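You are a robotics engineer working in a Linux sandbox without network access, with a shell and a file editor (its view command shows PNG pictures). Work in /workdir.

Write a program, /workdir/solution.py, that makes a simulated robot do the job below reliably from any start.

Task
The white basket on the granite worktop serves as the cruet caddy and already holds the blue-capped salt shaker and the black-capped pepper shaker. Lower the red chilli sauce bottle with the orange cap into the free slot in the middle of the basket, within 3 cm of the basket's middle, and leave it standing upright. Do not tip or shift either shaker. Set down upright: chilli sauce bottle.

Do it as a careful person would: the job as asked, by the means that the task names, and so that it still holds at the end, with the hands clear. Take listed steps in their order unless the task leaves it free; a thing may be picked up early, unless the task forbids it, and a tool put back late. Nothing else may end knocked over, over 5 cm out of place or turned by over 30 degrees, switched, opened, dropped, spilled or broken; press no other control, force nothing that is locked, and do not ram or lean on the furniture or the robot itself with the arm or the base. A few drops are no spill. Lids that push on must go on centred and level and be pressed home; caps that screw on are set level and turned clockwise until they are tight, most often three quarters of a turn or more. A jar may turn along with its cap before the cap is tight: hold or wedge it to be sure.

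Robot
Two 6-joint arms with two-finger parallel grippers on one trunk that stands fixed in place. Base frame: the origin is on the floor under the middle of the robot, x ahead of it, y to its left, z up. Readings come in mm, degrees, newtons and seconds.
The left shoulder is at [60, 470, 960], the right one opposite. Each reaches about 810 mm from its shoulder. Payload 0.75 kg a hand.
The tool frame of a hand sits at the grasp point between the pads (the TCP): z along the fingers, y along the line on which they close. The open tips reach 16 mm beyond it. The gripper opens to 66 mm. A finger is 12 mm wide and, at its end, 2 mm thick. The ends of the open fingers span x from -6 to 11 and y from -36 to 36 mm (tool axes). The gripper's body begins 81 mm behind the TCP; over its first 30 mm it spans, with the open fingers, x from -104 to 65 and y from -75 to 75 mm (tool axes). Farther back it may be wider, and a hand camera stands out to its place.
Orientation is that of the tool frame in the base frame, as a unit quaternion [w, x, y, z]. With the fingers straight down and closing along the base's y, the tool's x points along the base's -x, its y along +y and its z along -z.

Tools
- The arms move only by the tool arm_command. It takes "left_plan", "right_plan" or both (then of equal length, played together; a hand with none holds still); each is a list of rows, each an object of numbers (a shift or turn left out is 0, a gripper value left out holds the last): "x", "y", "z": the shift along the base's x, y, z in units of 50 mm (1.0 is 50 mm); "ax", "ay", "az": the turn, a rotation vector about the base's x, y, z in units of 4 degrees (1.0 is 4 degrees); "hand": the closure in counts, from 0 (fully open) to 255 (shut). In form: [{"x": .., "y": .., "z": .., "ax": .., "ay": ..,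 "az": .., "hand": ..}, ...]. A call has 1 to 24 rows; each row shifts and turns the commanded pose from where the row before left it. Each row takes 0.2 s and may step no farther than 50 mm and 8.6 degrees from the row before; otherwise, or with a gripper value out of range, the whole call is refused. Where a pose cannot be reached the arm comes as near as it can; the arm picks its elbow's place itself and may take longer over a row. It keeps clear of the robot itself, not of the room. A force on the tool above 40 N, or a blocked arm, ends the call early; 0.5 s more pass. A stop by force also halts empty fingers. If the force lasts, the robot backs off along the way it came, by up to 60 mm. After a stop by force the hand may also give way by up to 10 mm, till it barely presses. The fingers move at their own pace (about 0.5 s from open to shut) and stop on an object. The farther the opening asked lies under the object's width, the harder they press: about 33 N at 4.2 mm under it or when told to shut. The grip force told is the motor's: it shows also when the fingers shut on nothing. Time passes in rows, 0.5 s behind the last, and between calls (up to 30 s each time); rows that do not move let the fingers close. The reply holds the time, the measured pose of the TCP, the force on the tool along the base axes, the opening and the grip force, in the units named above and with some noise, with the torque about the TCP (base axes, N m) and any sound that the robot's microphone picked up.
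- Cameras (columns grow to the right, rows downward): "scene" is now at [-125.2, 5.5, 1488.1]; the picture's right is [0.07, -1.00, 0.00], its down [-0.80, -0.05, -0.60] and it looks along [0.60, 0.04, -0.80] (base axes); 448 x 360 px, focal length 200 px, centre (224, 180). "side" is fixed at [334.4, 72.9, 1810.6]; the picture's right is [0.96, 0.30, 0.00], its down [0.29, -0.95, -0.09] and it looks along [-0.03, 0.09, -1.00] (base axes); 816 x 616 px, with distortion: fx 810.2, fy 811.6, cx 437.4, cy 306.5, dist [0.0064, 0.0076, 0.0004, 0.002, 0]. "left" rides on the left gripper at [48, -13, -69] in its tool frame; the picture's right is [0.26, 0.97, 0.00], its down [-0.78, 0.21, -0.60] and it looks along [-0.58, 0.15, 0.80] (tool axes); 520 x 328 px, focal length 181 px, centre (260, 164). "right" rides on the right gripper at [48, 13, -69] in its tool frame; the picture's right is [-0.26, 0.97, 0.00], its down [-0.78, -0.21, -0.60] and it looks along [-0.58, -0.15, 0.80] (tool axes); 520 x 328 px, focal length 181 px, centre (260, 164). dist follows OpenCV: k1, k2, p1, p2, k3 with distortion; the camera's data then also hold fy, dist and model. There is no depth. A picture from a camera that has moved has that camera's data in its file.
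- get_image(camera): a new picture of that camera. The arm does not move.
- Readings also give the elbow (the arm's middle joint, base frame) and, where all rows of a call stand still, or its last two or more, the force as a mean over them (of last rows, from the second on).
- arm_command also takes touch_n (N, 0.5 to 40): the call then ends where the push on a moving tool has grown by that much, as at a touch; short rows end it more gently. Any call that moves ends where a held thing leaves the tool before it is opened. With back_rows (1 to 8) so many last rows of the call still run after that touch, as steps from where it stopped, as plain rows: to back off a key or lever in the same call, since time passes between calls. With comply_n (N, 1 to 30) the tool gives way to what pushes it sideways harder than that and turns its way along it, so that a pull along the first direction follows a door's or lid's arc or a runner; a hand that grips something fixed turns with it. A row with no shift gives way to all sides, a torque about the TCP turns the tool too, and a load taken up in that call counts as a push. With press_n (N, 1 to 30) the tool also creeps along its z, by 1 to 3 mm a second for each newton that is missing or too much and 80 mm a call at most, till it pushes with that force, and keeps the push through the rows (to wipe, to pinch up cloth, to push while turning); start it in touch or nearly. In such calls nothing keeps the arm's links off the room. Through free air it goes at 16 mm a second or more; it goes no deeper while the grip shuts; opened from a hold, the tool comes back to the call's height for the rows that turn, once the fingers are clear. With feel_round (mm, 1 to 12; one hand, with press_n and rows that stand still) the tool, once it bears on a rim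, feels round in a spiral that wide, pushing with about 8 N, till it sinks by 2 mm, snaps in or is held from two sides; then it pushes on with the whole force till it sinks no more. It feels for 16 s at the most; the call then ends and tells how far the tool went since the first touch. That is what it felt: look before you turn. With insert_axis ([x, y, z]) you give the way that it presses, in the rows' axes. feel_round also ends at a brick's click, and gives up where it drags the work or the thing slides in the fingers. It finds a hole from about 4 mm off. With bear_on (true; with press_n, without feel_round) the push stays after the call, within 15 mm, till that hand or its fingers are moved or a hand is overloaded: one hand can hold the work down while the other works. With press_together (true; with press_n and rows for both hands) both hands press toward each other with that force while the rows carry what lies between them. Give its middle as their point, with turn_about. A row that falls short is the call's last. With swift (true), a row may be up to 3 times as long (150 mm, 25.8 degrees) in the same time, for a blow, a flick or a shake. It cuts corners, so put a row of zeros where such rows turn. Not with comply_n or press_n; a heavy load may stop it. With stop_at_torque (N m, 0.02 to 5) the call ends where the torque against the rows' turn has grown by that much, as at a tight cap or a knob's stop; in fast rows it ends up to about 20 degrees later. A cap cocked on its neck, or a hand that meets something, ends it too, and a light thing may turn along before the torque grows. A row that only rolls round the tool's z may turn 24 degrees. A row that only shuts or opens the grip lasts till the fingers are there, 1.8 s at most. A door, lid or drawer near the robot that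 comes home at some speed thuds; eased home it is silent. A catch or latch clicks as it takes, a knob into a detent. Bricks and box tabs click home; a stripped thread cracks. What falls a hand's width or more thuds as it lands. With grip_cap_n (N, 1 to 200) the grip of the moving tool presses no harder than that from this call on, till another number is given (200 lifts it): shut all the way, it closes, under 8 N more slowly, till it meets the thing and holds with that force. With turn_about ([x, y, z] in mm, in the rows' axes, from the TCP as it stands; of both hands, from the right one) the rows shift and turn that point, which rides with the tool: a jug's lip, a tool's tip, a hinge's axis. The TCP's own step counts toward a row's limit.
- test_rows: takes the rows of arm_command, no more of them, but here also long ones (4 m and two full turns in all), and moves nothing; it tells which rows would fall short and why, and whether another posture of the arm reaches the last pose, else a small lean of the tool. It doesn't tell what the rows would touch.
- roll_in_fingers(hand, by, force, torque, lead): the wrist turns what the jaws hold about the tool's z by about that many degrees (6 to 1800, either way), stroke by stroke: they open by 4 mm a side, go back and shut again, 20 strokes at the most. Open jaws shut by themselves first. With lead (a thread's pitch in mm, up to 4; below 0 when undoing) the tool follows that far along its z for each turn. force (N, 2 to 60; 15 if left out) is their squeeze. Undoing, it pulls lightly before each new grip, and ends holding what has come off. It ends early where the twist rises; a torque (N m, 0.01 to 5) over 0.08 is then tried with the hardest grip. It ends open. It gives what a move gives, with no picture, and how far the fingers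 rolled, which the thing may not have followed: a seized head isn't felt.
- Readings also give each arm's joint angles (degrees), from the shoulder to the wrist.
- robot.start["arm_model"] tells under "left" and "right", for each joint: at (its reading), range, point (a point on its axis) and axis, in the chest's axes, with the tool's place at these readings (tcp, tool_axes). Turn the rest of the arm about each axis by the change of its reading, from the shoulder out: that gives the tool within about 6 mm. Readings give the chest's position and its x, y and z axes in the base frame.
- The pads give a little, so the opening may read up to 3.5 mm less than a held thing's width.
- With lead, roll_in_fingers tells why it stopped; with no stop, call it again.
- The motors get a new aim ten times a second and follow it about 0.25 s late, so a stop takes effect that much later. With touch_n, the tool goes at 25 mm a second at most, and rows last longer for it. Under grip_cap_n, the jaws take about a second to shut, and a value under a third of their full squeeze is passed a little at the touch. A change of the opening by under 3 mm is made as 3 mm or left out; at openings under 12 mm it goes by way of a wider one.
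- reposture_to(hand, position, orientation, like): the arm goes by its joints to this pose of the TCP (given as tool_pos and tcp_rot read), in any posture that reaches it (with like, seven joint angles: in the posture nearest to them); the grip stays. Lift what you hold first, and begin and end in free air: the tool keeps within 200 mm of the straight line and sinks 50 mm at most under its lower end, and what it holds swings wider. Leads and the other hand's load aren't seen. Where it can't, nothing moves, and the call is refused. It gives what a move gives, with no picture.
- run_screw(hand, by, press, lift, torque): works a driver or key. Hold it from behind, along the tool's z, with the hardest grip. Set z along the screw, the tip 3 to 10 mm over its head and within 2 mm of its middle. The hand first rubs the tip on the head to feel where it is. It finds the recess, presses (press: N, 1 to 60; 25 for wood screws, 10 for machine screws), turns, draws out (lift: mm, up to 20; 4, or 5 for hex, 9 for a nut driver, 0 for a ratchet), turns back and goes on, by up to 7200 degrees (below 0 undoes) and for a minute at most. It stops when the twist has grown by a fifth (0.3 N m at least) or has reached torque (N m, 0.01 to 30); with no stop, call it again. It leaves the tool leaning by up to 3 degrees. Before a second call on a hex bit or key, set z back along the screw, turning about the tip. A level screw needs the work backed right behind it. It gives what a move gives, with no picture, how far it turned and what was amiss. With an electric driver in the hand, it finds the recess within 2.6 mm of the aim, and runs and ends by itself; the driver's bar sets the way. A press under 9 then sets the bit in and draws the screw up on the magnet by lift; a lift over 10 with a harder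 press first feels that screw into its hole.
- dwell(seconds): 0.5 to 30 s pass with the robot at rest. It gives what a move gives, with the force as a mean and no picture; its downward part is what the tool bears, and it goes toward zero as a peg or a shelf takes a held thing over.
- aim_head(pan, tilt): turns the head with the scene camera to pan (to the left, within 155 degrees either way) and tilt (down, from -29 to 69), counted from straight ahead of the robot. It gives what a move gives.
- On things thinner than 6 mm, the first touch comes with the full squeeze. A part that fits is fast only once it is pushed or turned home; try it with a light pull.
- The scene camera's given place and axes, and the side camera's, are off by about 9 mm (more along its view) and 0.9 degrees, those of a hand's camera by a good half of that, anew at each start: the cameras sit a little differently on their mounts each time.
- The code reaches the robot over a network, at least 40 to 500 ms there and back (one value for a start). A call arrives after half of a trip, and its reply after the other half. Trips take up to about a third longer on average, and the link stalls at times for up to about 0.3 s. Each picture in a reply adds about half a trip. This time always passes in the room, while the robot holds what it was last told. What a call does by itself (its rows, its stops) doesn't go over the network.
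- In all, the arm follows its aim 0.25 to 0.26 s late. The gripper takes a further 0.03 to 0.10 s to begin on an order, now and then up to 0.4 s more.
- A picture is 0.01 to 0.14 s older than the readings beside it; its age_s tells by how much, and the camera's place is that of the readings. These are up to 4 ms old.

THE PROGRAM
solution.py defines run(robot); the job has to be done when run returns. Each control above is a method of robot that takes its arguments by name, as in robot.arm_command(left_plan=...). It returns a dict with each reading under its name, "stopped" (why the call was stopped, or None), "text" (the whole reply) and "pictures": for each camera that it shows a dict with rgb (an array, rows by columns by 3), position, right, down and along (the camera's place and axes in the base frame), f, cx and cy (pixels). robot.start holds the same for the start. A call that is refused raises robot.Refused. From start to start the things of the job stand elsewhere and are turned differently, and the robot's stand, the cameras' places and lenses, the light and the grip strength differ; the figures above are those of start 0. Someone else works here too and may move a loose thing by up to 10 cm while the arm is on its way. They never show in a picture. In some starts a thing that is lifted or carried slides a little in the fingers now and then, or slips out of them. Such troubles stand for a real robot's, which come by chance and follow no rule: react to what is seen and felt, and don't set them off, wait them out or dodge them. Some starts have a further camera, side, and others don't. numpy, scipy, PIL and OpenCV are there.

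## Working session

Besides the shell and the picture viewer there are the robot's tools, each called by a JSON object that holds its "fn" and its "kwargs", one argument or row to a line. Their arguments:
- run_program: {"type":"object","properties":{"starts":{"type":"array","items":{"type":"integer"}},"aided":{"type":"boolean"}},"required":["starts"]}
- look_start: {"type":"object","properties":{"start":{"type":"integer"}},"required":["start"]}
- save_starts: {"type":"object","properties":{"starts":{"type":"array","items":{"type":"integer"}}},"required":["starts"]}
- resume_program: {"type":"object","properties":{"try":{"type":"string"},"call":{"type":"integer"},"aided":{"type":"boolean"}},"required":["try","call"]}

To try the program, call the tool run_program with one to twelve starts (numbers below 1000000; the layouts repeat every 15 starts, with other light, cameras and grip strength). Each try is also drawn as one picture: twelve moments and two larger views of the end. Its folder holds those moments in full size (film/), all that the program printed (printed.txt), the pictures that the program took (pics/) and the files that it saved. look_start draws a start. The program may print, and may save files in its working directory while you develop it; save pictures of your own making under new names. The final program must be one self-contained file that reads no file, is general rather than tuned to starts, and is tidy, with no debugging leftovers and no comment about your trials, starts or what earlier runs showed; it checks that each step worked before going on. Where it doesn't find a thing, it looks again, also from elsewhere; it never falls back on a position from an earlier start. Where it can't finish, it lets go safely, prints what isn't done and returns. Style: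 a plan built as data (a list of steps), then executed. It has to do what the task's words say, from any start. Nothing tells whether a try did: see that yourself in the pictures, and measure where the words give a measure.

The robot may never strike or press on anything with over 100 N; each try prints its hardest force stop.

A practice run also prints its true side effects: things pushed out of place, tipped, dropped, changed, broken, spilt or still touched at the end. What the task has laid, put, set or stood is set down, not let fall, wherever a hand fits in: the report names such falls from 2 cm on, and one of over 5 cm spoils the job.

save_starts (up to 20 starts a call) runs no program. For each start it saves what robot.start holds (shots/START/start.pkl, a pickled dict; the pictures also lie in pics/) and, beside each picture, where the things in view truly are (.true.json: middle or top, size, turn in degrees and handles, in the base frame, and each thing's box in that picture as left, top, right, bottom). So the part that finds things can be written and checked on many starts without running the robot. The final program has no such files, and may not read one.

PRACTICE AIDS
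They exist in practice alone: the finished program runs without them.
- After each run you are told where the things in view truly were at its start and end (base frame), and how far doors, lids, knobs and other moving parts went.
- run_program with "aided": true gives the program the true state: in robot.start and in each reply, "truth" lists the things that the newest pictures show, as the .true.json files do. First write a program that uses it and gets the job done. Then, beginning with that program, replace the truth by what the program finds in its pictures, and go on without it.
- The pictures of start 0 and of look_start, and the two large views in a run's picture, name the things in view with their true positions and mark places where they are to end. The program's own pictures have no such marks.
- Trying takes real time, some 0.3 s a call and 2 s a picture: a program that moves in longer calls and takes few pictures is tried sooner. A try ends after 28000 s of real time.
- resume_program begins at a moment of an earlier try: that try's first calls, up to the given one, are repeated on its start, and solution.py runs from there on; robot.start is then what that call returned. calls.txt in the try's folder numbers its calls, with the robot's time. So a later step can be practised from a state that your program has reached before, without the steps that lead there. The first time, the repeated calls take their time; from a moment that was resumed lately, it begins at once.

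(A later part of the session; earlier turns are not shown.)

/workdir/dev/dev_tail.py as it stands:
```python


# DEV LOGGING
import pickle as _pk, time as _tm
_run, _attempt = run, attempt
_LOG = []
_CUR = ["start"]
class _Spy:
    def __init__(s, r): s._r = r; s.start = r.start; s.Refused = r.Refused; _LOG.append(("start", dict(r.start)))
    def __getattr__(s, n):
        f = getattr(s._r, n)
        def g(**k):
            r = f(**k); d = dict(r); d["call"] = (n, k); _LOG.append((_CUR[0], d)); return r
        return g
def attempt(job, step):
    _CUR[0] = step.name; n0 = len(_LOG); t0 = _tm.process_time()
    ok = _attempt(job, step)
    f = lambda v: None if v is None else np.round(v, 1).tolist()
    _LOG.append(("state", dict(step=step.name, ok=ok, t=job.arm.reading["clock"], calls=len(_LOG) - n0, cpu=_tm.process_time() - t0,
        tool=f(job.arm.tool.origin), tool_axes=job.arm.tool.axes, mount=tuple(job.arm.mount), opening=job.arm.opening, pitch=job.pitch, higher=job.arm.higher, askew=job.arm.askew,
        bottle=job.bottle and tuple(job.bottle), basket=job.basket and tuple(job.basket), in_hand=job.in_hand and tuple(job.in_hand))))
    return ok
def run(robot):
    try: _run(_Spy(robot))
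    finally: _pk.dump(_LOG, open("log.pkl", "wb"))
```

```bash
cd /workdir/dev; ls -la; cat build.sh; cat part_vision.py
```

```text
total 19080
drwxr-xr-x 2 agent agent    4096 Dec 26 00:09 .
drwxr-xr-x 8 agent agent    4096 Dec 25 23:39 ..
-rwxr-xr-x 1 agent agent     286 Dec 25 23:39 build.sh
-rw-r--r-- 1 agent agent    2815 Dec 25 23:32 bundle.py
-rw-r--r-- 1 agent agent     729 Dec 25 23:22 camoff.pkl
-rw-r--r-- 1 agent agent    1627 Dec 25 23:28 common.py
-rw-r--r-- 1 agent agent    1159 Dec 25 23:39 dev_tail.py
-rw-r--r-- 1 agent agent    2481 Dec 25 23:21 fing.py
-rw-r--r-- 1 agent agent    2493 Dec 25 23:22 fing2.py
-rw-r--r-- 1 agent agent  700521 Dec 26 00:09 m.png
-rw-r--r-- 1 agent agent 3931017 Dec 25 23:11 m_crop.png
-rw-r--r-- 1 agent agent 4728450 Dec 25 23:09 m_left.png
-rw-r--r-- 1 agent agent 4376178 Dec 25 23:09 m_scene.png
-rw-r--r-- 1 agent agent 5637726 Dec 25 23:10 m_side.png
-rw-r--r-- 1 agent agent   16595 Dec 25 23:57 part_motion.py
-rw-r--r-- 1 agent agent   19921 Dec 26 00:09 part_vision.py
-rw-r--r-- 1 agent agent    3931 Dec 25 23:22 prof.py
-rw-r--r-- 1 agent agent     708 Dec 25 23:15 show.py
-rw-r--r-- 1 agent agent    1129 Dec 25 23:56 show2.py
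-rw-r--r-- 1 agent agent    1478 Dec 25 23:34 t_align.py
-rw-r--r-- 1 agent agent     620 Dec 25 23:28 t_bask.py
-rw-r--r-- 1 agent agent     706 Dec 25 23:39 t_fin.py
-rw-r--r-- 1 agent agent     650 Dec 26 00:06 t_force.py
-rw-r--r-- 1 agent agent   15002 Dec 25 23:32 t_hand.out
-rw-r--r-- 1 agent agent    1684 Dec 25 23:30 t_hand.py
-rw-r--r-- 1 agent agent     442 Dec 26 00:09 t_l2.py
-rw-r--r-- 1 agent agent     874 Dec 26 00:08 t_lean.py
-rw-r--r-- 1 agent agent     826 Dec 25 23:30 t_ov.py
-rw-r--r-- 1 agent agent     751 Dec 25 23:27 t_scene.py
-rw-r--r-- 1 agent agent     362 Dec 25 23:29 t_view.py
-rw-r--r-- 1 agent agent    1516 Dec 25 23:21 vis0.py
#!/bin/sh
cd /workdir/dev
if [ "$1" = final ]; then cat part_vision.py part_motion.py > ../solution.py; else cat part_vision.py part_motion.py dev_tail.py $2 > ../solution.py; fi
python -m py_compile ../solution.py && python -m pyflakes ../solution.py 2>/dev/null; wc -l ../solution.py
"""Stand the chilli sauce bottle in the free slot of the cruet basket.

The head camera finds the things and lines the bottle up with the basket; the
hand camera guides the grip and watches the bottle in the fingers. Lengths are
in mm and angles in degrees. The job is the list PLAN at the end of the file.
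"""
from collections import namedtuple
from functools import cached_property

import cv2
import numpy as np
from scipy.ndimage import gaussian_filter1d, map_coordinates
from scipy.optimize import least_squares
from scipy.spatial.transform import Rotation

UP = np.array([0.0, 0.0, 1.0])

# The room and the things.
WORKTOP = 880.0
WORK_AREA_MIDDLE = np.array([500.0, 250.0, 0.0])
WORK_AREA_HALF = np.array([330.0, 450.0, 0.0])
BASKET_HALF = np.array([120.0, 60.0])
BASKET_FLOOR = WORKTOP + 4
SHAKER_TOP = WORKTOP + 104
SHAKER_FROM_MIDDLE = 75.0
BOTTLE_PROFILE = np.array([  # height over the foot, radius
    (0, 21), (4, 23.8), (94, 23.8), (108, 23.3), (112, 22.5), (142, 13.7), (146, 12.8), (150, 12.8),
    (150.2, 15.4), (151.8, 15.4), (152, 12.8), (155.8, 12.8), (156, 16), (170.2, 16), (171, 15.2)])
BOTTLE_RADIUS = 23.9
BOTTLE_MIDDLE = 85.0
BOTTLE_TOP = 171.0
LABEL_TOP = 95.5

# Outline of a fingertip in tool axes: its two corners, and the edges that run back from them.
TIP_CORNERS_X = (7.4, -2.5)
TIP_Z = 16.0
TIP_EDGES = ((0.217, 0.403, -1.0), (-0.344, 0.089, -1.0))


# ---------------------------------------------------------------- geometry

def unit(v):
    return v / np.maximum(np.linalg.norm(v, axis=-1, keepdims=True), 1e-9)


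def ramp(x, low, high):
    return np.clip((x - low) / (high - low), 0.0, 1.0)


def turn(degrees):
    """Rotation matrices of rotation vectors."""
    return Rotation.from_rotvec(degrees, degrees=True).as_matrix()


def angle_between(a, b):
    return float(np.degrees(np.arccos(np.clip(unit(a) @ unit(b), -1, 1))))


def swing(a, b):
    """The rotation vector of the shortest turn that takes direction a to direction b."""
    return unit(np.cross(a, b)) * angle_between(a, b)


def level(v):
    return v * [1.0, 1.0, 0.0]


def grid(*axes):
    return np.stack(np.meshgrid(*axes, indexing="ij"), -1).reshape(-1, len(axes))


def span(half, step):
    return np.arange(-(half // step), half // step + 1) * float(step)


class Pose(namedtuple("Pose", "origin axes")):
    """A frame, or an array of frames; the columns of axes are its x, y and z."""

    @property
    def z(self):
        return self.axes[..., 2]

    def place(self, points):
        """Points given in this frame, in the outer one."""
        return points @ np.swapaxes(self.axes, -1, -2) + self.origin[..., None, :]

    def moved(self, change):
        """Shifted by change[:3] and turned about its origin by change[3:], in the outer axes."""
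        return Pose(self.origin + change[..., :3], turn(change[..., 3:]) @ self.axes)

    def shifted(self, shift):
        return Pose(self.origin + shift, self.axes)

    def times(self, inner):
        return Pose(self.origin + self.axes @ inner.origin, self.axes @ inner.axes)

    def inverse(self):
        return Pose(-self.axes.T @ self.origin, self.axes.T)


def bottle_point(bottle, height):
    """The point on a bottle's axis at this height over its foot; its pose is that of its middle."""
    return bottle.origin + (height - BOTTLE_MIDDLE) * bottle.z


# ---------------------------------------------------------------- pictures

def camera_pose(picture):
    axes = np.array([picture["right"], picture["down"], picture["along"]], float).T
    return Pose(np.array(picture["position"], float), axes)


class View:
    """A picture with its camera, and maps from 0 to 1 of the colours that matter."""

    def __init__(self, picture, camera=None):
        self.camera = camera or camera_pose(picture)
        self.focal = float(picture["f"])
        self.centre = np.array([picture["cx"], picture["cy"]]) - 0.5
        self.rgb = np.asarray(picture["rgb"], np.float32)
        self.r, self.g, self.b = np.moveaxis(self.rgb, 2, 0)
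        self.tones = np.sqrt([self.r, self.g, self.b])

    def project(self, points):
        local = (points - self.camera.origin) @ self.camera.axes
        return self.centre + self.focal * local[..., :2] / np.maximum(local[..., 2:], 15.0)

    def on_level(self, pixels, height):
        """Where the rays through these pixels come down to a height."""
        rays = np.c_[(pixels - self.centre) / self.focal, np.ones(len(pixels))] @ self.camera.axes.T
        length = (height - self.camera.origin[2]) / np.minimum(rays[:, 2], -1e-3)
        return self.camera.origin + rays * length[:, None]

    @cached_property
    def warmth(self):
        return (self.r - self.b) / (self.r + 12)

    @cached_property
    def hue(self):
        """0 for red, 1 for yellow."""
        return (self.g - self.b) / np.maximum(self.r - self.b, 10)

    @cached_property
    def bottle(self):
        return ramp(self.warmth, 0.2, 0.8) * ramp(self.hue, 0.85, 0.6)

    @cached_property
    def yellowness(self):
        return ramp(self.g / (self.r + 10), 0.18, 0.5)

    @cached_property
    def red(self):
        return ramp(self.warmth, 0.42, 0.62) * ramp(self.hue, 0.28, 0.16)

    @cached_property
    def orange(self):
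        return ramp(self.warmth, 0.55, 0.7) * ramp(self.hue, 0.16, 0.28) * ramp(self.hue, 0.8, 0.66)

    @cached_property
    def blue(self):
        return ramp((self.b - self.r) / (self.b + 25), 0.1, 0.55)

    @cached_property
    def dark(self):
        return ramp(self.rgb.max(2), 130, 35)

    @cached_property
    def black(self):
        return ramp(self.rgb.max(2), 95, 30)

    @cached_property
    def white(self):
        return ramp((self.rgb / np.percentile(self.rgb, 97, axis=(0, 1))).min(2), 0.3, 0.75)


def sample(cue, pixels):
    """Values of a map at these pixels, NaN outside the picture."""
    return map_coordinates(cue, [pixels[..., 1], pixels[..., 0]], order=1, cval=np.nan)


def mean_seen(values):
    """Mean over the last axis of what lies in the picture; it fades when little does."""
    count = np.isfinite(values).sum(-1)
    return np.nansum(values, -1) / np.maximum(count, 0.4 * values.shape[-1])


def pixels_of(cue, step):
    """Pixels well inside a map's colour, one for each square of step by step."""
    rows, columns = np.nonzero(cv2.blur(cue, (3, 3)) > 0.6)
    pixels = np.c_[columns, rows]
    return pixels[np.unique(pixels // step, axis=0, return_index=True)[1]].astype(float)


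# ---------------------------------------------------------------- fitting outlines

# How far a fit may shift and turn a thing, and how many pixels from its outline it seeks edges.
SLIDING = np.array([1e4, 1e4, 0.1, 0.1, 0.1, 0.1])
SLIDING_AND_TURNING = np.array([1e4, 1e4, 0.1, 0.1, 0.1, 1e4])
FAR_WINDOWS = (4, 3, 2, 2)
CLOSE_WINDOWS = (12, 8, 5, 3, 2, 2)


def rings(heights, radii, half_length=0.0, half_width=0.0):
    """A solid as a stack of rings: circles, or rectangles with round corners."""
    angles = (np.arange(48) + 0.5) * np.pi / 24
    around = np.c_[np.cos(angles), np.sin(angles), 0 * angles]
    corners = np.sign(around) * [half_length, half_width, 0]
    stack = corners + np.reshape(radii, (-1, 1, 1)) * around + np.reshape(heights, (-1, 1, 1)) * UP
    if half_length:
        steps = np.linspace(0, 1, 24, endpoint=False)[:, None]
        between = stack[:, :, None] + steps * (np.roll(stack, -1, 1) - stack)[:, :, None]
        stack = between.reshape(len(stack), -1, 3)
    return stack


def silhouette(view, pose, stack):
    """The points of a stack of rings that lie on its outline, and the outline's normals there."""
    pixels = view.project(pose.place(stack))
    low, size = pixels.min((0, 1)), np.ptp(pixels, axis=(0, 1))
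    scale = min(500 / size.max(), 12.0)
    drawn = (pixels - low) * scale + 12
    mask = np.zeros((size[::-1] * scale).astype(int) + 25, np.uint8)
    for pair in zip(drawn, drawn[1:]):
        cv2.fillConvexPoly(mask, cv2.convexHull(np.int32(np.vstack(pair) * 16)), 1, shift=4)
    soft = cv2.GaussianBlur(np.float32(mask), (0, 0), 2.5)
    drawn = drawn.reshape(-1, 2)
    depth = sample(soft, drawn)
    chosen = np.argsort(depth)[:np.count_nonzero(depth < 0.68)]
    chosen = chosen[np.unique(drawn[chosen] // 8, axis=0, return_index=True)[1]]
    slopes = [sample(soft, drawn[chosen] - d) - sample(soft, drawn[chosen] + d) for d in np.eye(2)]
    return stack.reshape(-1, 3)[chosen], unit(np.stack(slopes, 1))


def nearest_edges(view, cue, pixels, normals, window):
    """Along each normal, the sharpest edge in the window at which a map falls, and its strength."""
    step = 0.5
    along = span(window + 4, step)
    line = pixels[:, None] + along[:, None] * normals[:, None]
    sharp = np.sqrt(sum(gaussian_filter1d(sample(tone, line), 1.2, order=1) ** 2 for tone in view.tones))
    fall = -10 * gaussian_filter1d(sample(cue, line), 4.0, order=1, truncate=2)
    strength = np.nan_to_num(sharp * ramp(fall, 0.0, 0.3))
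    best = np.argmax(strength * np.exp(-0.4 * (along / window) ** 2) * (np.abs(along) <= window), 1)
    best = np.maximum(best, 1)
    before, peak, after = (strength[np.arange(len(best)), best + k] for k in (-1, 0, 1))
    fine = np.clip(0.5 * (before - after) / np.minimum(before - 2 * peak + after, -1e-6), -1, 1)
    return pixels + (along[best] + step * fine)[:, None] * normals, peak


def fit_outline(view, outline, expected, change, spread, windows):
    """Moves a model from expected.moved(change) until its outline lies on the picture's edges.

    outline(view, pose) lists the model's edges as (map, points, normals). spread tells how far
    each of the six parts of the change may stray from 0. Returns the pose, and the share of
    the outline in view that lies on an edge.
    """
    for window in windows:
        pose = expected.moved(change)
        parts = [(points, normals, *nearest_edges(view, cue, view.project(pose.place(points)), normals, window))
                 for cue, points, normals in outline(view, pose)]
        points, normals, edges, strength = (np.concatenate(column) for column in zip(*parts))
        weights = ramp(strength, 0.1, 0.5)

        def gaps(x):
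            return ((view.project(expected.moved(x).place(points)) - edges) * normals).sum(1)

        def residuals(x):
            robust = np.arcsinh(gaps(x) * 4 / window) * window / 4
            return np.r_[robust * weights / np.sqrt(1 + (robust * 2 / window) ** 2), 0.5 * x / spread]

        change = least_squares(residuals, change, x_scale=np.minimum(spread, 5), max_nfev=15).x
    in_view = np.isfinite(sample(view.r, edges))
    on_edge = in_view & (np.abs(gaps(change)) < 1.2) & (strength > 0.2)
    return expected.moved(change), on_edge.sum() / max(in_view.sum(), 10)


# ---------------------------------------------------------------- the bottle

def bottle_radius(height):
    return np.interp(height, *BOTTLE_PROFILE.T)


BOTTLE_HEIGHTS = np.union1d(BOTTLE_PROFILE[:, 0], np.arange(0.0, BOTTLE_TOP, 3))
BOTTLE_RINGS = rings(BOTTLE_HEIGHTS - BOTTLE_MIDDLE, bottle_radius(BOTTLE_HEIGHTS))
LABEL_RING = rings([LABEL_TOP - BOTTLE_MIDDLE], [BOTTLE_RADIUS])[0]


def bottle_outline(view, pose):
    """The bottle's silhouette, and the upper edge of its label."""
    eye = pose.inverse().place(view.camera.origin[None])[0]
    facing = LABEL_RING[unit(level(LABEL_RING)) @ unit(level(eye)) > 0.55]
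    along = np.cross(UP, unit(facing))
    tangent = unit(view.project(pose.place(facing + along)) - view.project(pose.place(facing)))
    rise = view.project(pose.place(facing + UP)) - view.project(pose.place(facing))
    normals = unit(rise - tangent * (rise * tangent).sum(1, keepdims=True))
    return [(view.bottle, *silhouette(view, pose, BOTTLE_RINGS)), (view.yellowness, facing, normals)]


def bottle_likeness(view, poses):
    """From 0 to 1: are the colours right for a bottle at these poses, on it and beside it?"""
    side = unit(np.cross(poses.z, view.camera.origin - poses.origin))
    frames = Pose(poses.origin, np.stack([np.cross(side, poses.z), side, poses.z], -1))

    def seen(cue, heights, angles, outside=0.0):
        height, angle = grid(heights, np.radians(angles)).T
        radius = bottle_radius(height) + outside
        points = np.c_[radius * np.cos(angle), radius * np.sin(angle), height - BOTTLE_MIDDLE]
        return mean_seen(sample(cue, view.project(frames.place(points))))

    return (0.30 * seen(view.red, (104, 116, 128), (-40, 0, 40))
            + 0.20 * seen(view.orange, (160, 169), (-40, 0, 40))
            + 0.10 * seen(view.orange, (87,), (-45, -15, 15, 45))
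            + 0.15 * seen(view.red, (6, 20), (-40, 0, 40))
            + 0.25 * seen(1 - np.maximum(view.red, view.orange), (20, 70, 100, 125, 140, 165), (-90, 90), 7))


class Sighting(namedtuple("Sighting", "pose likeness outline")):
    """A pose of the bottle, with how well its colours and its outline agree with the picture."""

    @property
    def score(self):
        return self.likeness + self.outline

    @property
    def is_sure(self):
        return self.likeness > 0.48 and self.outline > 0.42 and self.score > 1.05


UNSEEN = Sighting(None, 0.0, 0.0)


def fit_bottle(view, expected, changes, spread, windows):
    """The bottle's pose, fitted from the three likeliest, distinct changes to the expected one."""
    likeness = bottle_likeness(view, expected.moved(changes))
    sightings = [UNSEEN]
    for _ in range(3):
        if likeness.max() > 0.35:
            best = changes[np.argmax(likeness)]
            likeness[np.linalg.norm(changes - best, axis=1) < 18] = 0
            pose, outline = fit_outline(view, bottle_outline, expected, best, np.array(spread, float), windows)
            sightings.append(Sighting(pose, float(bottle_likeness(view, pose)), outline))
    return max(sightings, key=lambda sighting: sighting.score)


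def bottle_near(view, expected, within, lean):
    """The bottle in a close view, within a distance and an angle of where it is expected."""
    step = max(within / 6, 3.0)
    shifts = grid(span(within, step * 1.5), span(within, step), span(within, step))
    toward = unit(expected.origin - view.camera.origin)
    side = unit(np.cross(expected.z, toward))
    shifts = shifts @ np.array([toward, side, np.cross(toward, side)])
    changes = np.vstack([np.c_[shifts, np.tile(a * toward, (len(shifts), 1))] for a in span(lean, 5)])
    return fit_bottle(view, expected, changes, [within] * 3 + [lean / 2] * 3, CLOSE_WINDOWS)


def spots_of(view, cue, step, height):
    """Where the rays to a map's colour come down to a height, over the worktop near the robot."""
    spots = level(view.on_level(pixels_of(cue, step), height))
    return spots[(np.abs(spots - WORK_AREA_MIDDLE) <= WORK_AREA_HALF).all(1)]


def placings(spots, point, step):
    """The changes that bring a point of a thing to each of these spots, in every turn."""
    turns = np.arange(-180.0, 180, step)[:, None] * UP if step < 360 else np.zeros((1, 3))
    shifts = spots[:, None] - turn(turns) @ point
    return np.concatenate([shifts, np.broadcast_to(turns, shifts.shape)], -1).reshape(-1, 6)


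def bottle_resting(view, lean, floor=WORKTOP):
    """The bottle anywhere on a floor, taken to lean from upright by about this angle."""
    axes = turn([0, lean, 0])
    expected = Pose((floor + BOTTLE_RADIUS * axes[0, 2] + BOTTLE_MIDDLE * axes[2, 2]) * UP, axes)
    shoulder = bottle_point(expected, 115)
    spots = spots_of(view, view.red, 1, shoulder[2])
    if not len(spots):
        return UNSEEN
    spots = (spots[:, None] + grid(span(24, 8), span(8, 8), [0])).reshape(-1, 3)
    spots = 5 * np.unique(np.round(spots / 5), axis=0)[:2000]
    changes = placings(spots, level(shoulder), 10 if lean else 360)
    give = 6 if 0 < lean < 90 else 0.1
    return fit_bottle(view, expected, changes, [1e4, 1e4, give, give, give, 1e4 if lean else 0.1], FAR_WINDOWS)


def bottle_level_with(view, expected, within):
    """The bottle in a far view, taken to have the height and the lean of the expected pose."""
    changes = grid(span(within, 3), span(within, 3), [0], [0], [0], [0])
    return fit_bottle(view, expected, changes, SLIDING, FAR_WINDOWS)


# ---------------------------------------------------------------- the basket

# In the basket's frame the origin is on the worktop under its middle and x points to the salt.
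BASKET_RINGS = rings([0, 84, 85, 90], [18, 22, 26, 26], 94, 34)
CAP_RINGS = rings(SHAKER_TOP - WORKTOP - np.array([17, 9, 2, 0]), [19.5, 19.5, 19.5, 18])
SALT = np.array([SHAKER_FROM_MIDDLE, 0, 0])


def basket_outline(view, pose):
    return [(view.white, *silhouette(view, pose, BASKET_RINGS)),
            (view.blue, *silhouette(view, pose, CAP_RINGS + SALT)),
            (view.black, *silhouette(view, pose, CAP_RINGS - SALT))]


def basket_likeness(view, poses):
    """From 0 to 1 each: is there a blue cap, a black cap, and a white rim round them?

    What the bottle hides counts half.
    """
    cap = rings([SHAKER_TOP - WORKTOP - 3], [11])[0, ::8]
    rim = rings([86], [21], 94, 34)[0]
    rim = rim[np.unique(rim // 20, axis=0, return_index=True)[1]]
    hidden = 0.5 * np.maximum(view.red, view.orange)
    return np.array([mean_seen(sample(np.maximum(cue, hidden), view.project(poses.place(points))))
                     for cue, points in ((view.blue, cap + SALT), (view.black, cap - SALT), (view.white, rim))])


def find_basket(view):
    """The basket's pose, or None unless it is seen with a shaker at each end."""
    expected = Pose(WORKTOP * UP, np.eye(3))
    for cue in (view.blue, np.maximum(view.red, view.orange)):
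        salts = spots_of(view, cue, 2, SHAKER_TOP)[:500]
        if not len(salts):
            continue
        changes = placings(salts, SALT, 3)
        best = changes[np.argmax([1, 1, 2] @ basket_likeness(view, expected.moved(changes)))]
        pose, outline = fit_outline(view, basket_outline, expected, best, SLIDING_AND_TURNING, FAR_WINDOWS)
        if outline > 0.45 and (basket_likeness(view, pose) > [0.35, 0.35, 0.55]).all():
            return pose
    return None


def in_basket_axes(basket, point):
    return (point - basket.origin) @ basket.axes


def is_in_basket(basket, point):
    return bool((np.abs(in_basket_axes(basket, point)[:2]) < BASKET_HALF).all())


# ---------------------------------------------------------------- the hand camera's mount

def calibrate_mount(pictures, mount, opening):
    """The hand camera's true pose in the tool frame, from the open fingertips in its pictures.

    The fingers are dark in all the pictures, while what lies behind them changes.
    """
    view = View(dict(pictures[0], rgb=np.max([p["rgb"] for p in pictures], 0)), mount)
    points, directions = [], []
    for side in (-1, 1):
        outer, inner = (np.array([x, side * opening / 2, TIP_Z]) for x in TIP_CORNERS_X)
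        back_outer, back_inner = np.array(TIP_EDGES) * [1, side, 1]
        for first, last, count in ((inner + 40 * back_inner, inner, 16), (inner, outer, 6),
                                   (outer, outer + 34 * back_outer, 16)):
            points.append(np.linspace(first, last, count + 2)[1:-1])
            directions.append(np.tile(side * unit(last - first), (count, 1)))
    points = np.vstack(points)
    normals = unit(view.project(points + np.vstack(directions)) - view.project(points)) @ [[0, -1], [1, 0]]
    shifts = grid(*[span(15, 1.5)] * 3)
    pixels = view.project(points + shifts[:, None])
    contrast = mean_seen(sample(view.dark, pixels - 3 * normals) - sample(view.dark, pixels + 3 * normals))
    fingers, outline = fit_outline(
        view, lambda *_: [(view.dark, points - mount.origin, normals)], Pose(mount.origin, np.eye(3)),
        np.r_[shifts[np.argmax(contrast)], 0, 0, 0], np.array([5, 5, 5, 0.4, 0.4, 0.4]), (6, 4, 2, 2))
    if outline < 0.7:
        return None
    return Pose(mount.origin, np.eye(3)).times(fingers.inverse()).times(mount)
```

```bash
cd /workdir/dev; cat part_motion.py; echo ------; cat dev_tail.py; echo -----; cat show2.py; echo; cat common.py
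```

```text
# ---------------------------------------------------------------- the arm

SHOULDER = np.array([60.0, 470.0, 960.0])
HAND_LENGTH = 200.0  # from the wrist to the grasp point
WRIST_REACH = 585.0
WRIST_NEAREST = 70.0  # to the upright axis through the shoulder
ROW_KEYS = ("x", "y", "z", "ax", "ay", "az")
ROW_UNITS = np.array([50.0, 50.0, 50.0, 4.0, 4.0, 4.0])
ROW_SECONDS = 0.2
MOST_ROWS = 24
OPEN, SHUT = 0, 255


class Setback(Exception):
    """A step didn't work out; the job begins again with a fresh look."""


def read_pose(reading, hand):
    w, x, y, z = reading[f"{hand}_tcp_rot"]
    return Pose(np.array(reading[f"{hand}_tool_pos"], float), Rotation.from_quat([x, y, z, w]).as_matrix())


def change_between(start, target):
    rotation = Rotation.from_matrix(target.axes @ start.axes.T).as_rotvec(degrees=True)
    return np.r_[target.origin - start.origin, rotation]


def eased_rows(change, speed):
    """Rows that make this shift and turn, at a mean speed in mm/s, and then come to rest."""
    count = max(np.linalg.norm(change[:3]) / (speed * ROW_SECONDS), np.linalg.norm(change[3:]) / 5, 1)
    shares = -np.diff(np.cos(np.linspace(0, np.pi, int(np.ceil(count)) + 1))) / 2
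    return [dict(zip(ROW_KEYS, (share * change / ROW_UNITS).tolist())) for share in shares] + [{}]


def heading_to(point):
    return unit(level(point - SHOULDER))


def hand_at(point, pitch):
    """The hand at a point, facing away from the shoulder and down by pitch, closing sideways."""
    heading = heading_to(point)
    z = heading * np.cos(np.radians(pitch)) - UP * np.sin(np.radians(pitch))
    y = np.cross(UP, heading)
    return Pose(point, np.c_[np.cross(y, z), y, z])


def out_of_reach(pose):
    """By how much the wrist would lie outside the arm's range."""
    wrist = pose.origin - HAND_LENGTH * pose.z - SHOULDER
    return max(np.linalg.norm(wrist) - WRIST_REACH, WRIST_NEAREST - wrist @ heading_to(pose.origin), 0.0)


class Arm:
    """The left arm, with the cameras.

    The hand's true turn and height differ from their readings. Both are learnt from the
    standing bottle, and all poses here are corrected for them.
    """

    def __init__(self, robot):
        self.robot = robot
        self.reading = robot.start
        self.askew = np.eye(3)
        self.higher = 0.0
        picture = robot.start["pictures"]["left"]
        self.nominal_mount = read_pose(robot.start, "left").inverse().times(camera_pose(picture))
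        self.mount = self.nominal_mount
        self.finger_pictures = []
        self.learn_mount(picture)

    @property
    def tool(self):
        pose = read_pose(self.reading, "left")
        return Pose(pose.origin + self.higher * UP, pose.axes @ self.askew)

    @property
    def opening(self):
        return self.reading["left_opening"]

    def play(self, rows, hand="left", **options):
        """Plays rows; returns why they were stopped, or None."""
        for first in range(0, len(rows), MOST_ROWS):
            self.reading = self.robot.arm_command(**{f"{hand}_plan": rows[first:first + MOST_ROWS]}, **options)
            if self.reading["stopped"]:
                break
        return self.reading["stopped"]

    def move(self, target, within, speed=110.0, tries=3):
        """Goes to a pose, and makes up for what the soft joints leave undone."""
        for _ in range(tries):
            change = change_between(self.tool, target)
            if np.linalg.norm(change[:3]) < within and np.linalg.norm(change[3:]) < max(1.5, within / 3):
                return
            stopped = self.play(eased_rows(change, speed))
            if stopped:
                raise Setback(stopped)
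        missed = np.linalg.norm(target.origin - self.tool.origin)
        if missed > within + 20:
            raise Setback(f"the hand stays {missed:.0f} mm short of its aim")

    def grip(self, closure):
        self.play([{"hand": closure}, {}, {}])

    def aim_head(self, pan, tilt):
        self.reading = self.robot.aim_head(pan=pan, tilt=tilt)

    def picture(self, camera):
        return self.robot.get_image(camera=camera)["pictures"][camera]

    def learn_mount(self, picture):
        if self.opening > 64 and len(self.finger_pictures) < 5:
            self.finger_pictures.append(picture)
            if len(self.finger_pictures) >= 3:
                self.mount = calibrate_mount(self.finger_pictures, self.nominal_mount, self.opening) or self.mount

    def hand_view(self):
        picture = self.picture("left")
        self.learn_mount(picture)
        return View(picture, self.tool.times(self.mount))

    def learn_from_standing(self, bottle, floor):
        """Corrects the hand's pose so that this bottle stands upright on the floor; returns it so."""
        in_hand = self.tool.inverse().times(bottle)
        axes = self.tool.axes
        self.askew = self.askew @ axes.T @ turn(swing(bottle.z, UP)) @ axes
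        self.higher += floor - bottle_point(self.tool.times(in_hand), 0)[2]
        return self.tool.times(in_hand)


# ---------------------------------------------------------------- the steps

PARK = np.array([300.0, 400.0, 1170.0])
RIGHT_PARK = np.array([330.0, -400.0, 1130.0])
CLEAR_HEIGHT = 1130.0  # for an empty hand over everything on the worktop
CARRY_HEIGHT = SHAKER_TOP + 32  # for the bottle's foot
GRIP_HEIGHT = 153.0  # over the bottle's foot, at the collar and the cap
GRIP_DEPTH = 3.0
HELD_OPENINGS = (20.0, 52.0)
SUPPORTED = 10.0  # a foot that seems no higher than this over the floor may be let go
PITCHES = (45, 40, 50, 35, 55, 30, 60, 25)
HEAD_AIMS = ((15, 45), (28, 40), (2, 52), (15, 33))


class Job:
    """What is known so far."""

    def __init__(self, robot):
        self.arm = Arm(robot)
        self.bottle = None
        self.basket = None
        self.surveyed = None  # the bottle's place in the picture that gave the basket's
        self.pitch = PITCHES[0]
        self.in_hand = None  # the held bottle's pose in the tool frame
        self.taken_from = None  # where its foot stood
        self.carry_height = CARRY_HEIGHT

    @property
    def foot(self):
        return bottle_point(self.arm.tool.times(self.in_hand), 0)

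    def is_holding(self):
        return self.in_hand is not None and HELD_OPENINGS[0] < self.arm.opening < HELD_OPENINGS[1]

    def floor_under(self, point):
        return BASKET_FLOOR if is_in_basket(self.basket, point) else WORKTOP


def at_height(point, height):
    return level(point) + height * UP


def grip_pose(job, back=0.0, up=0.0):
    """The hand's pose for the grip, or so far behind and above it."""
    point = bottle_point(job.bottle, GRIP_HEIGHT)
    axes = turn(swing(UP, job.bottle.z)) @ hand_at(point, job.pitch).axes
    return Pose(point + GRIP_DEPTH * axes[:, 2] - back * heading_to(point) + up * UP, axes)


def carry_pose(job, foot):
    """The hand's pose that holds the bottle upright with its foot at this point."""
    axes = hand_at(foot, job.pitch).axes
    axes = turn(swing(axes @ job.in_hand.z, UP)) @ axes
    return Pose(foot - axes @ bottle_point(job.in_hand, 0), axes)


def check_hold(job):
    """Makes sure that the bottle is still held, and sees how it sits in the fingers."""
    if not job.is_holding():
        raise Setback("the bottle isn't in the fingers")
    view = job.arm.hand_view()
    job.bottle = job.arm.tool.times(job.in_hand)
    for search, lean in ((15, 10), (30, 25)):
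        sighting = bottle_near(view, job.bottle, search, lean)
        if is_sure(sighting):
            job.bottle = sighting.pose
            job.in_hand = job.arm.tool.inverse().times(sighting.pose)
            return


def carry(job, foot, within, speed=70):
    job.arm.move(carry_pose(job, foot), within, speed)
    check_hold(job)


def stand_at(job, foot):
    """Lowers the held bottle, slowly at the end, until it is at this floor and sinks no more.

    Friction in the joints swamps the force reading, so the height tells when it is down.
    """
    if job.foot[2] > foot[2] + 60:
        carry(job, foot + 45 * UP, 15, speed=45)
    unanswered = 0.0
    while unanswered < 45:
        before = job.foot[2]
        change = change_between(job.arm.tool, carry_pose(job, foot - 6 * UP))
        change[2] = np.clip(change[2], -30, -6)
        job.arm.play(eased_rows(change, 20))
        check_hold(job)
        sunk = before - job.foot[2]
        unanswered += -change[2] - sunk
        if job.foot[2] < foot[2] + 5 and sunk < 2 or job.foot[2] < foot[2] - 10:
            return
    if job.foot[2] > foot[2] + SUPPORTED:
        raise Setback(f"the bottle is held up {job.foot[2] - foot[2]:.0f} mm too high")


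def clear_view(job):
    arm = job.arm
    right = read_pose(arm.reading, "right").origin
    if right[1] > RIGHT_PARK[1] + 100:
        for shift in (max(CLEAR_HEIGHT - right[2], 0) * UP, level(RIGHT_PARK - right)):
            if arm.play(eased_rows(np.r_[shift, 0, 0, 0], 120), hand="right"):
                raise Setback("the right arm can't get out of the way")
    let_go(job)
    arm.move(arm.tool.shifted(max(CLEAR_HEIGHT - arm.tool.origin[2], 0) * UP), 15)
    arm.move(hand_at(PARK, PITCHES[0]), 25)


def far_views(job):
    """Views of the whole worktop, one after another."""
    for aim in HEAD_AIMS:
        job.arm.aim_head(*aim)
        yield View(job.arm.picture("scene"))
    if "side" in job.arm.robot.start["pictures"]:
        yield View(job.arm.picture("side"))


def see_both(job):
    """The poses of the bottle and the basket, from one picture."""
    for view in far_views(job):
        basket, sighting = find_basket(view), bottle_standing(view)
        if basket and is_sure(sighting):
            if is_in_basket(basket, sighting.pose.origin):
                sighting = bottle_standing(view, BASKET_FLOOR)
            return sighting.pose, basket
    raise Setback("the bottle and the basket with its shakers aren't both to be seen")


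def survey(job):
    job.bottle, job.basket = see_both(job)
    job.surveyed = job.bottle.origin
    job.arm.hand_view()
    grip = bottle_point(job.bottle, GRIP_HEIGHT)
    points = [grip - 80 * heading_to(grip) + 70 * UP, grip, at_height(grip, CARRY_HEIGHT + GRIP_HEIGHT),
              at_height(job.basket.origin, CARRY_HEIGHT + GRIP_HEIGHT + 15)]
    job.pitch = min(PITCHES, key=lambda pitch: max(out_of_reach(hand_at(point, pitch)) for point in points))


def approach(job, back, up, search, within):
    """Brings the open hand to a pose short of the grip, steered by the hand camera."""
    arm = job.arm
    for _ in range(4):
        arm.move(grip_pose(job, back, up), within, speed=110 if back > 50 else 50, tries=2)
        sighting = bottle_near(arm.hand_view(), job.bottle, search, 10)
        if not is_sure(sighting):
            raise Setback("the bottle isn't where it was")
        job.bottle = sighting.pose
        if angle_between(job.bottle.z, UP) < 12:
            job.bottle = arm.learn_from_standing(job.bottle, job.floor_under(job.surveyed))
        missed = np.linalg.norm(grip_pose(job, back, up).origin - arm.tool.origin)
        if missed < 1.5 * within:
            return
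    if missed > 2 * within:
        raise Setback(f"the hand stays {missed:.0f} mm off its way to the bottle")


def grip(job):
    arm = job.arm
    in_basket = is_in_basket(job.basket, job.surveyed)
    job.carry_height = BASKET_FLOOR + 20 if in_basket else CARRY_HEIGHT
    job.basket = job.basket.shifted(level(job.bottle.origin - job.surveyed))
    job.taken_from = bottle_point(job.bottle, 0)
    arm.grip(SHUT)
    job.in_hand = arm.tool.inverse().times(job.bottle)
    check_hold(job)


def lift(job):
    carry(job, at_height(job.foot, job.carry_height), 10)


def slot(job, height):
    return at_height(job.basket.origin, height)


def carry_over_slot(job):
    carry(job, slot(job, job.carry_height), 12)


def see_slot(job):
    """Places the basket relative to the held bottle; False unless a picture shows them both."""
    for view in far_views(job):
        basket, sighting = find_basket(view), bottle_level_with(view, job.bottle, 45)
        if basket and is_sure(sighting):
            job.basket = basket.shifted(level(job.bottle.origin - sighting.pose.origin))
            return True
    return False


def line_up(job, within):
    """Brings the bottle's foot over the basket's middle."""
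    if job.carry_height < CARRY_HEIGHT:
        return
    for _ in range(5):
        if not see_slot(job):
            carry(job, at_height(PARK + [60, -60, 0], CARRY_HEIGHT), 25)
            if not see_slot(job):
                raise Setback("the basket isn't to be seen")
        missed = np.linalg.norm(level(job.basket.origin - job.foot))
        if missed < within:
            return
        carry(job, slot(job, CARRY_HEIGHT), 8)
    if missed > 2 * within:
        raise Setback(f"the bottle stays {missed:.0f} mm off the slot")


def lower(job, over_floor, within):
    """Lowers the bottle into the slot, and sees once more where the middle lies."""
    if job.foot[2] > BASKET_FLOOR + over_floor + 15:
        carry(job, slot(job, BASKET_FLOOR + over_floor), 15, speed=45)
    see_slot(job)
    missed = np.linalg.norm(level(job.basket.origin - job.foot))
    if missed > within:
        raise Setback(f"the bottle hangs {missed:.0f} mm off the middle")


def set_down(job):
    stand_at(job, slot(job, BASKET_FLOOR))


def let_go(job):
    if job.is_holding() and job.foot[2] > BASKET_FLOOR + SUPPORTED:
        raise Setback("the bottle would fall")
    if job.arm.opening < 64:
        job.arm.grip(OPEN)
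    job.in_hand = None
    if job.arm.opening < 60:
        raise Setback("the fingers don't open")


def withdraw(job, back=75, up=70):
    tool = job.arm.tool
    job.arm.move(tool.shifted(up * UP - back * heading_to(tool.origin)), 20, speed=70)


def check_upright(job, lean):
    sighting = bottle_near(job.arm.hand_view(), job.bottle, 30, 10)
    if not is_sure(sighting) or angle_between(sighting.pose.z, UP) > lean:
        raise Setback("the bottle doesn't stand upright where it was set down")


def check_centred(job, within):
    bottle, basket = see_both(job)
    missed = np.linalg.norm(level(bottle.origin - basket.origin))
    if missed > within:
        raise Setback(f"the bottle stands {missed:.0f} mm from the basket's middle")
    print(f"The bottle stands upright between the shakers, {missed:.0f} mm from the basket's middle.")


def put_back(job):
    """Stands a bottle that is still held where it was taken from."""
    if not job.is_holding():
        return
    if np.linalg.norm(level(job.taken_from - job.foot)) > 25:
        lift(job)
        carry(job, at_height(job.taken_from, job.carry_height), 10)
    stand_at(job, job.taken_from)


def withdraw_if_low(job):
    if job.arm.tool.origin[2] < CLEAR_HEIGHT - 30:
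        withdraw(job)


# ---------------------------------------------------------------- the plan

Step = namedtuple("Step", "name action settings", defaults=[{}])

PLAN = [
    Step("clear the view", clear_view),
    Step("find the bottle and the basket", survey),
    Step("look at the bottle", approach, dict(back=80, up=70, search=45, within=20)),
    Step("come close to it", approach, dict(back=44, up=24, search=18, within=7)),
    Step("put the fingers round its top", approach, dict(back=0, up=0, search=15, within=2.5)),
    Step("grip it", grip),
    Step("lift it", lift),
    Step("carry it over the slot", carry_over_slot),
    Step("line it up with the slot", line_up, dict(within=9)),
    Step("lower it between the shakers", lower, dict(over_floor=50, within=22)),
    Step("set it down", set_down),
    Step("let go", let_go),
    Step("withdraw the hand", withdraw),
    Step("check that it stands upright", check_upright, dict(lean=6)),
    Step("take the hand clear", clear_view),
    Step("check that it stands in the middle", check_centred, dict(within=20)),
]

BACK_OFF = [
    Step("put the bottle back", put_back),
    Step("let go", let_go),
    Step("withdraw the hand", withdraw_if_low),
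]

ATTEMPTS = 8


def attempt(job, step):
    """Does one step; tells whether it worked."""
    try:
        step.action(job, **step.settings)
        return True
    except (Setback, job.arm.robot.Refused) as trouble:
        print(f"Couldn't {step.name}: {trouble}.")
        return False


def run(robot):
    job = Job(robot)
    for _ in range(ATTEMPTS):
        if all(attempt(job, step) for step in PLAN):
            return
        all(attempt(job, step) for step in BACK_OFF)
    attempt(job, PLAN[0])
    print("Not done: the bottle isn't known to stand upright in the middle of the basket.")
------


# DEV LOGGING
import pickle as _pk, time as _tm
_run, _attempt = run, attempt
_LOG = []
_CUR = ["start"]
class _Spy:
    def __init__(s, r): s._r = r; s.start = r.start; s.Refused = r.Refused; _LOG.append(("start", dict(r.start)))
    def __getattr__(s, n):
        f = getattr(s._r, n)
        def g(**k):
            r = f(**k); d = dict(r); d["call"] = (n, k); _LOG.append((_CUR[0], d)); return r
        return g
def attempt(job, step):
    _CUR[0] = step.name; n0 = len(_LOG); t0 = _tm.process_time()
    ok = _attempt(job, step)
    f = lambda v: None if v is None else np.round(v, 1).tolist()
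    _LOG.append(("state", dict(step=step.name, ok=ok, t=job.arm.reading["clock"], calls=len(_LOG) - n0, cpu=_tm.process_time() - t0,
        tool=f(job.arm.tool.origin), tool_axes=job.arm.tool.axes, mount=tuple(job.arm.mount), opening=job.arm.opening, pitch=job.pitch, higher=job.arm.higher, askew=job.arm.askew,
        bottle=job.bottle and tuple(job.bottle), basket=job.basket and tuple(job.basket), in_hand=job.in_hand and tuple(job.in_hand))))
    return ok
def run(robot):
    try: _run(_Spy(robot))
    finally: _pk.dump(_LOG, open("log.pkl", "wb"))
-----
import pickle, sys, numpy as np
sys.path.insert(0,'/workdir/dev')
from part_vision import *
np.set_printoptions(precision=1,suppress=True,linewidth=200)
verbose='-v' in sys.argv
for d in [a for a in sys.argv[1:] if a[0]!='-']:
    L=pickle.load(open(f'/workdir/runs/{d}/log.pkl','rb')); print('=====',d)
    for t,r in L:
        if t=='state':
            ih=r['in_hand'] and Pose(*r['in_hand']); b=r['bottle'] and Pose(*r['bottle'])
            print(f"{r['step'][:26]:26s} {'ok ' if r['ok'] else 'BAD'} t {r['t']:5.1f} n {r['calls']:2d} op {r['opening']:4.1f}", 'foot',b and bottle_point(b,0),'lean',b and round(angle_between(b.z,UP),1),'bask',r['basket'] and r['basket'][0][:2],'inh',ih and bottle_point(ih,153))
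        elif 'call' in r and r['call'][0]=='arm_command' and (verbose or r['stopped']):
            k=r['call'][1]; rows=k.get('left_plan') or k.get('right_plan')
            dsum=np.array([sum(x.get(a,0) for x in rows) for a in 'xyz'])*50
            print('      rows',len(rows),dsum,'touch' if 'touch_n' in k else '','t',r['clock'],'->',r['left_tool_pos'],'F',r['left_wrist_force'],(r['stopped'] or '')[:60])

import pickle, json, glob, numpy as np
def load(i):
    return pickle.load(open(f'/workdir/shots/{i}/start.pkl','rb'))
def truth(i):
    seen={}
    for f in glob.glob(f'/workdir/shots/{i}/pics/*.true.json'):
        for o in json.load(open(f))['things']:
            if 'centre' not in o: continue
            n=o['name']
            if n=='lid' and o['size'][0]>60: n='oats lid'
            seen[n]=o
    return seen
def runlog(d):
    return pickle.load(open(f'/workdir/runs/{d}/log.pkl','rb'))
def pic(L,tag,k=0):
    r=[r for t,r in L if t==tag][k]; return list(r['pictures'].values())[0], r
def reading_before(L,tag,k=0):
    last=None; n=0
    for t,r in L:
        if 'clock' in r: last=r
        if t==tag:
            if n==k: return last
            n+=1
def montage(ims,cols,path):
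    from PIL import Image
    ims=list(ims)
    while len(ims)%cols: ims.append(ims[0]*0)
    Image.fromarray(np.vstack([np.hstack(ims[r*cols:r*cols+cols]) for r in range(len(ims)//cols)])).save(path)
def overlay(v,outline,pose,centre,half=(60,50),k=5,extra=()):
    import cv2
    u=np.round(v.project(np.array(centre,float))).astype(int); x0,y0=max(u[0]-half[0],0),max(u[1]-half[1],0)
    crop=np.zeros((2*half[1],2*half[0],3),np.uint8); c=v.rgb[y0:y0+2*half[1],x0:x0+2*half[0]]; crop[:c.shape[0],:c.shape[1]]=c
    im=cv2.resize(crop,None,fx=k,fy=k,interpolation=cv2.INTER_CUBIC)
    for o,p in ((outline,pose),)+tuple(extra):
        if p is None: continue
        for cue,pts,n in o(v,p):
            for q in v.project(p.place(pts)): cv2.circle(im,tuple(np.round((q-[x0,y0]+.5)*k-.5).astype(int)),1,(0,255,0),-1)
    return im
```

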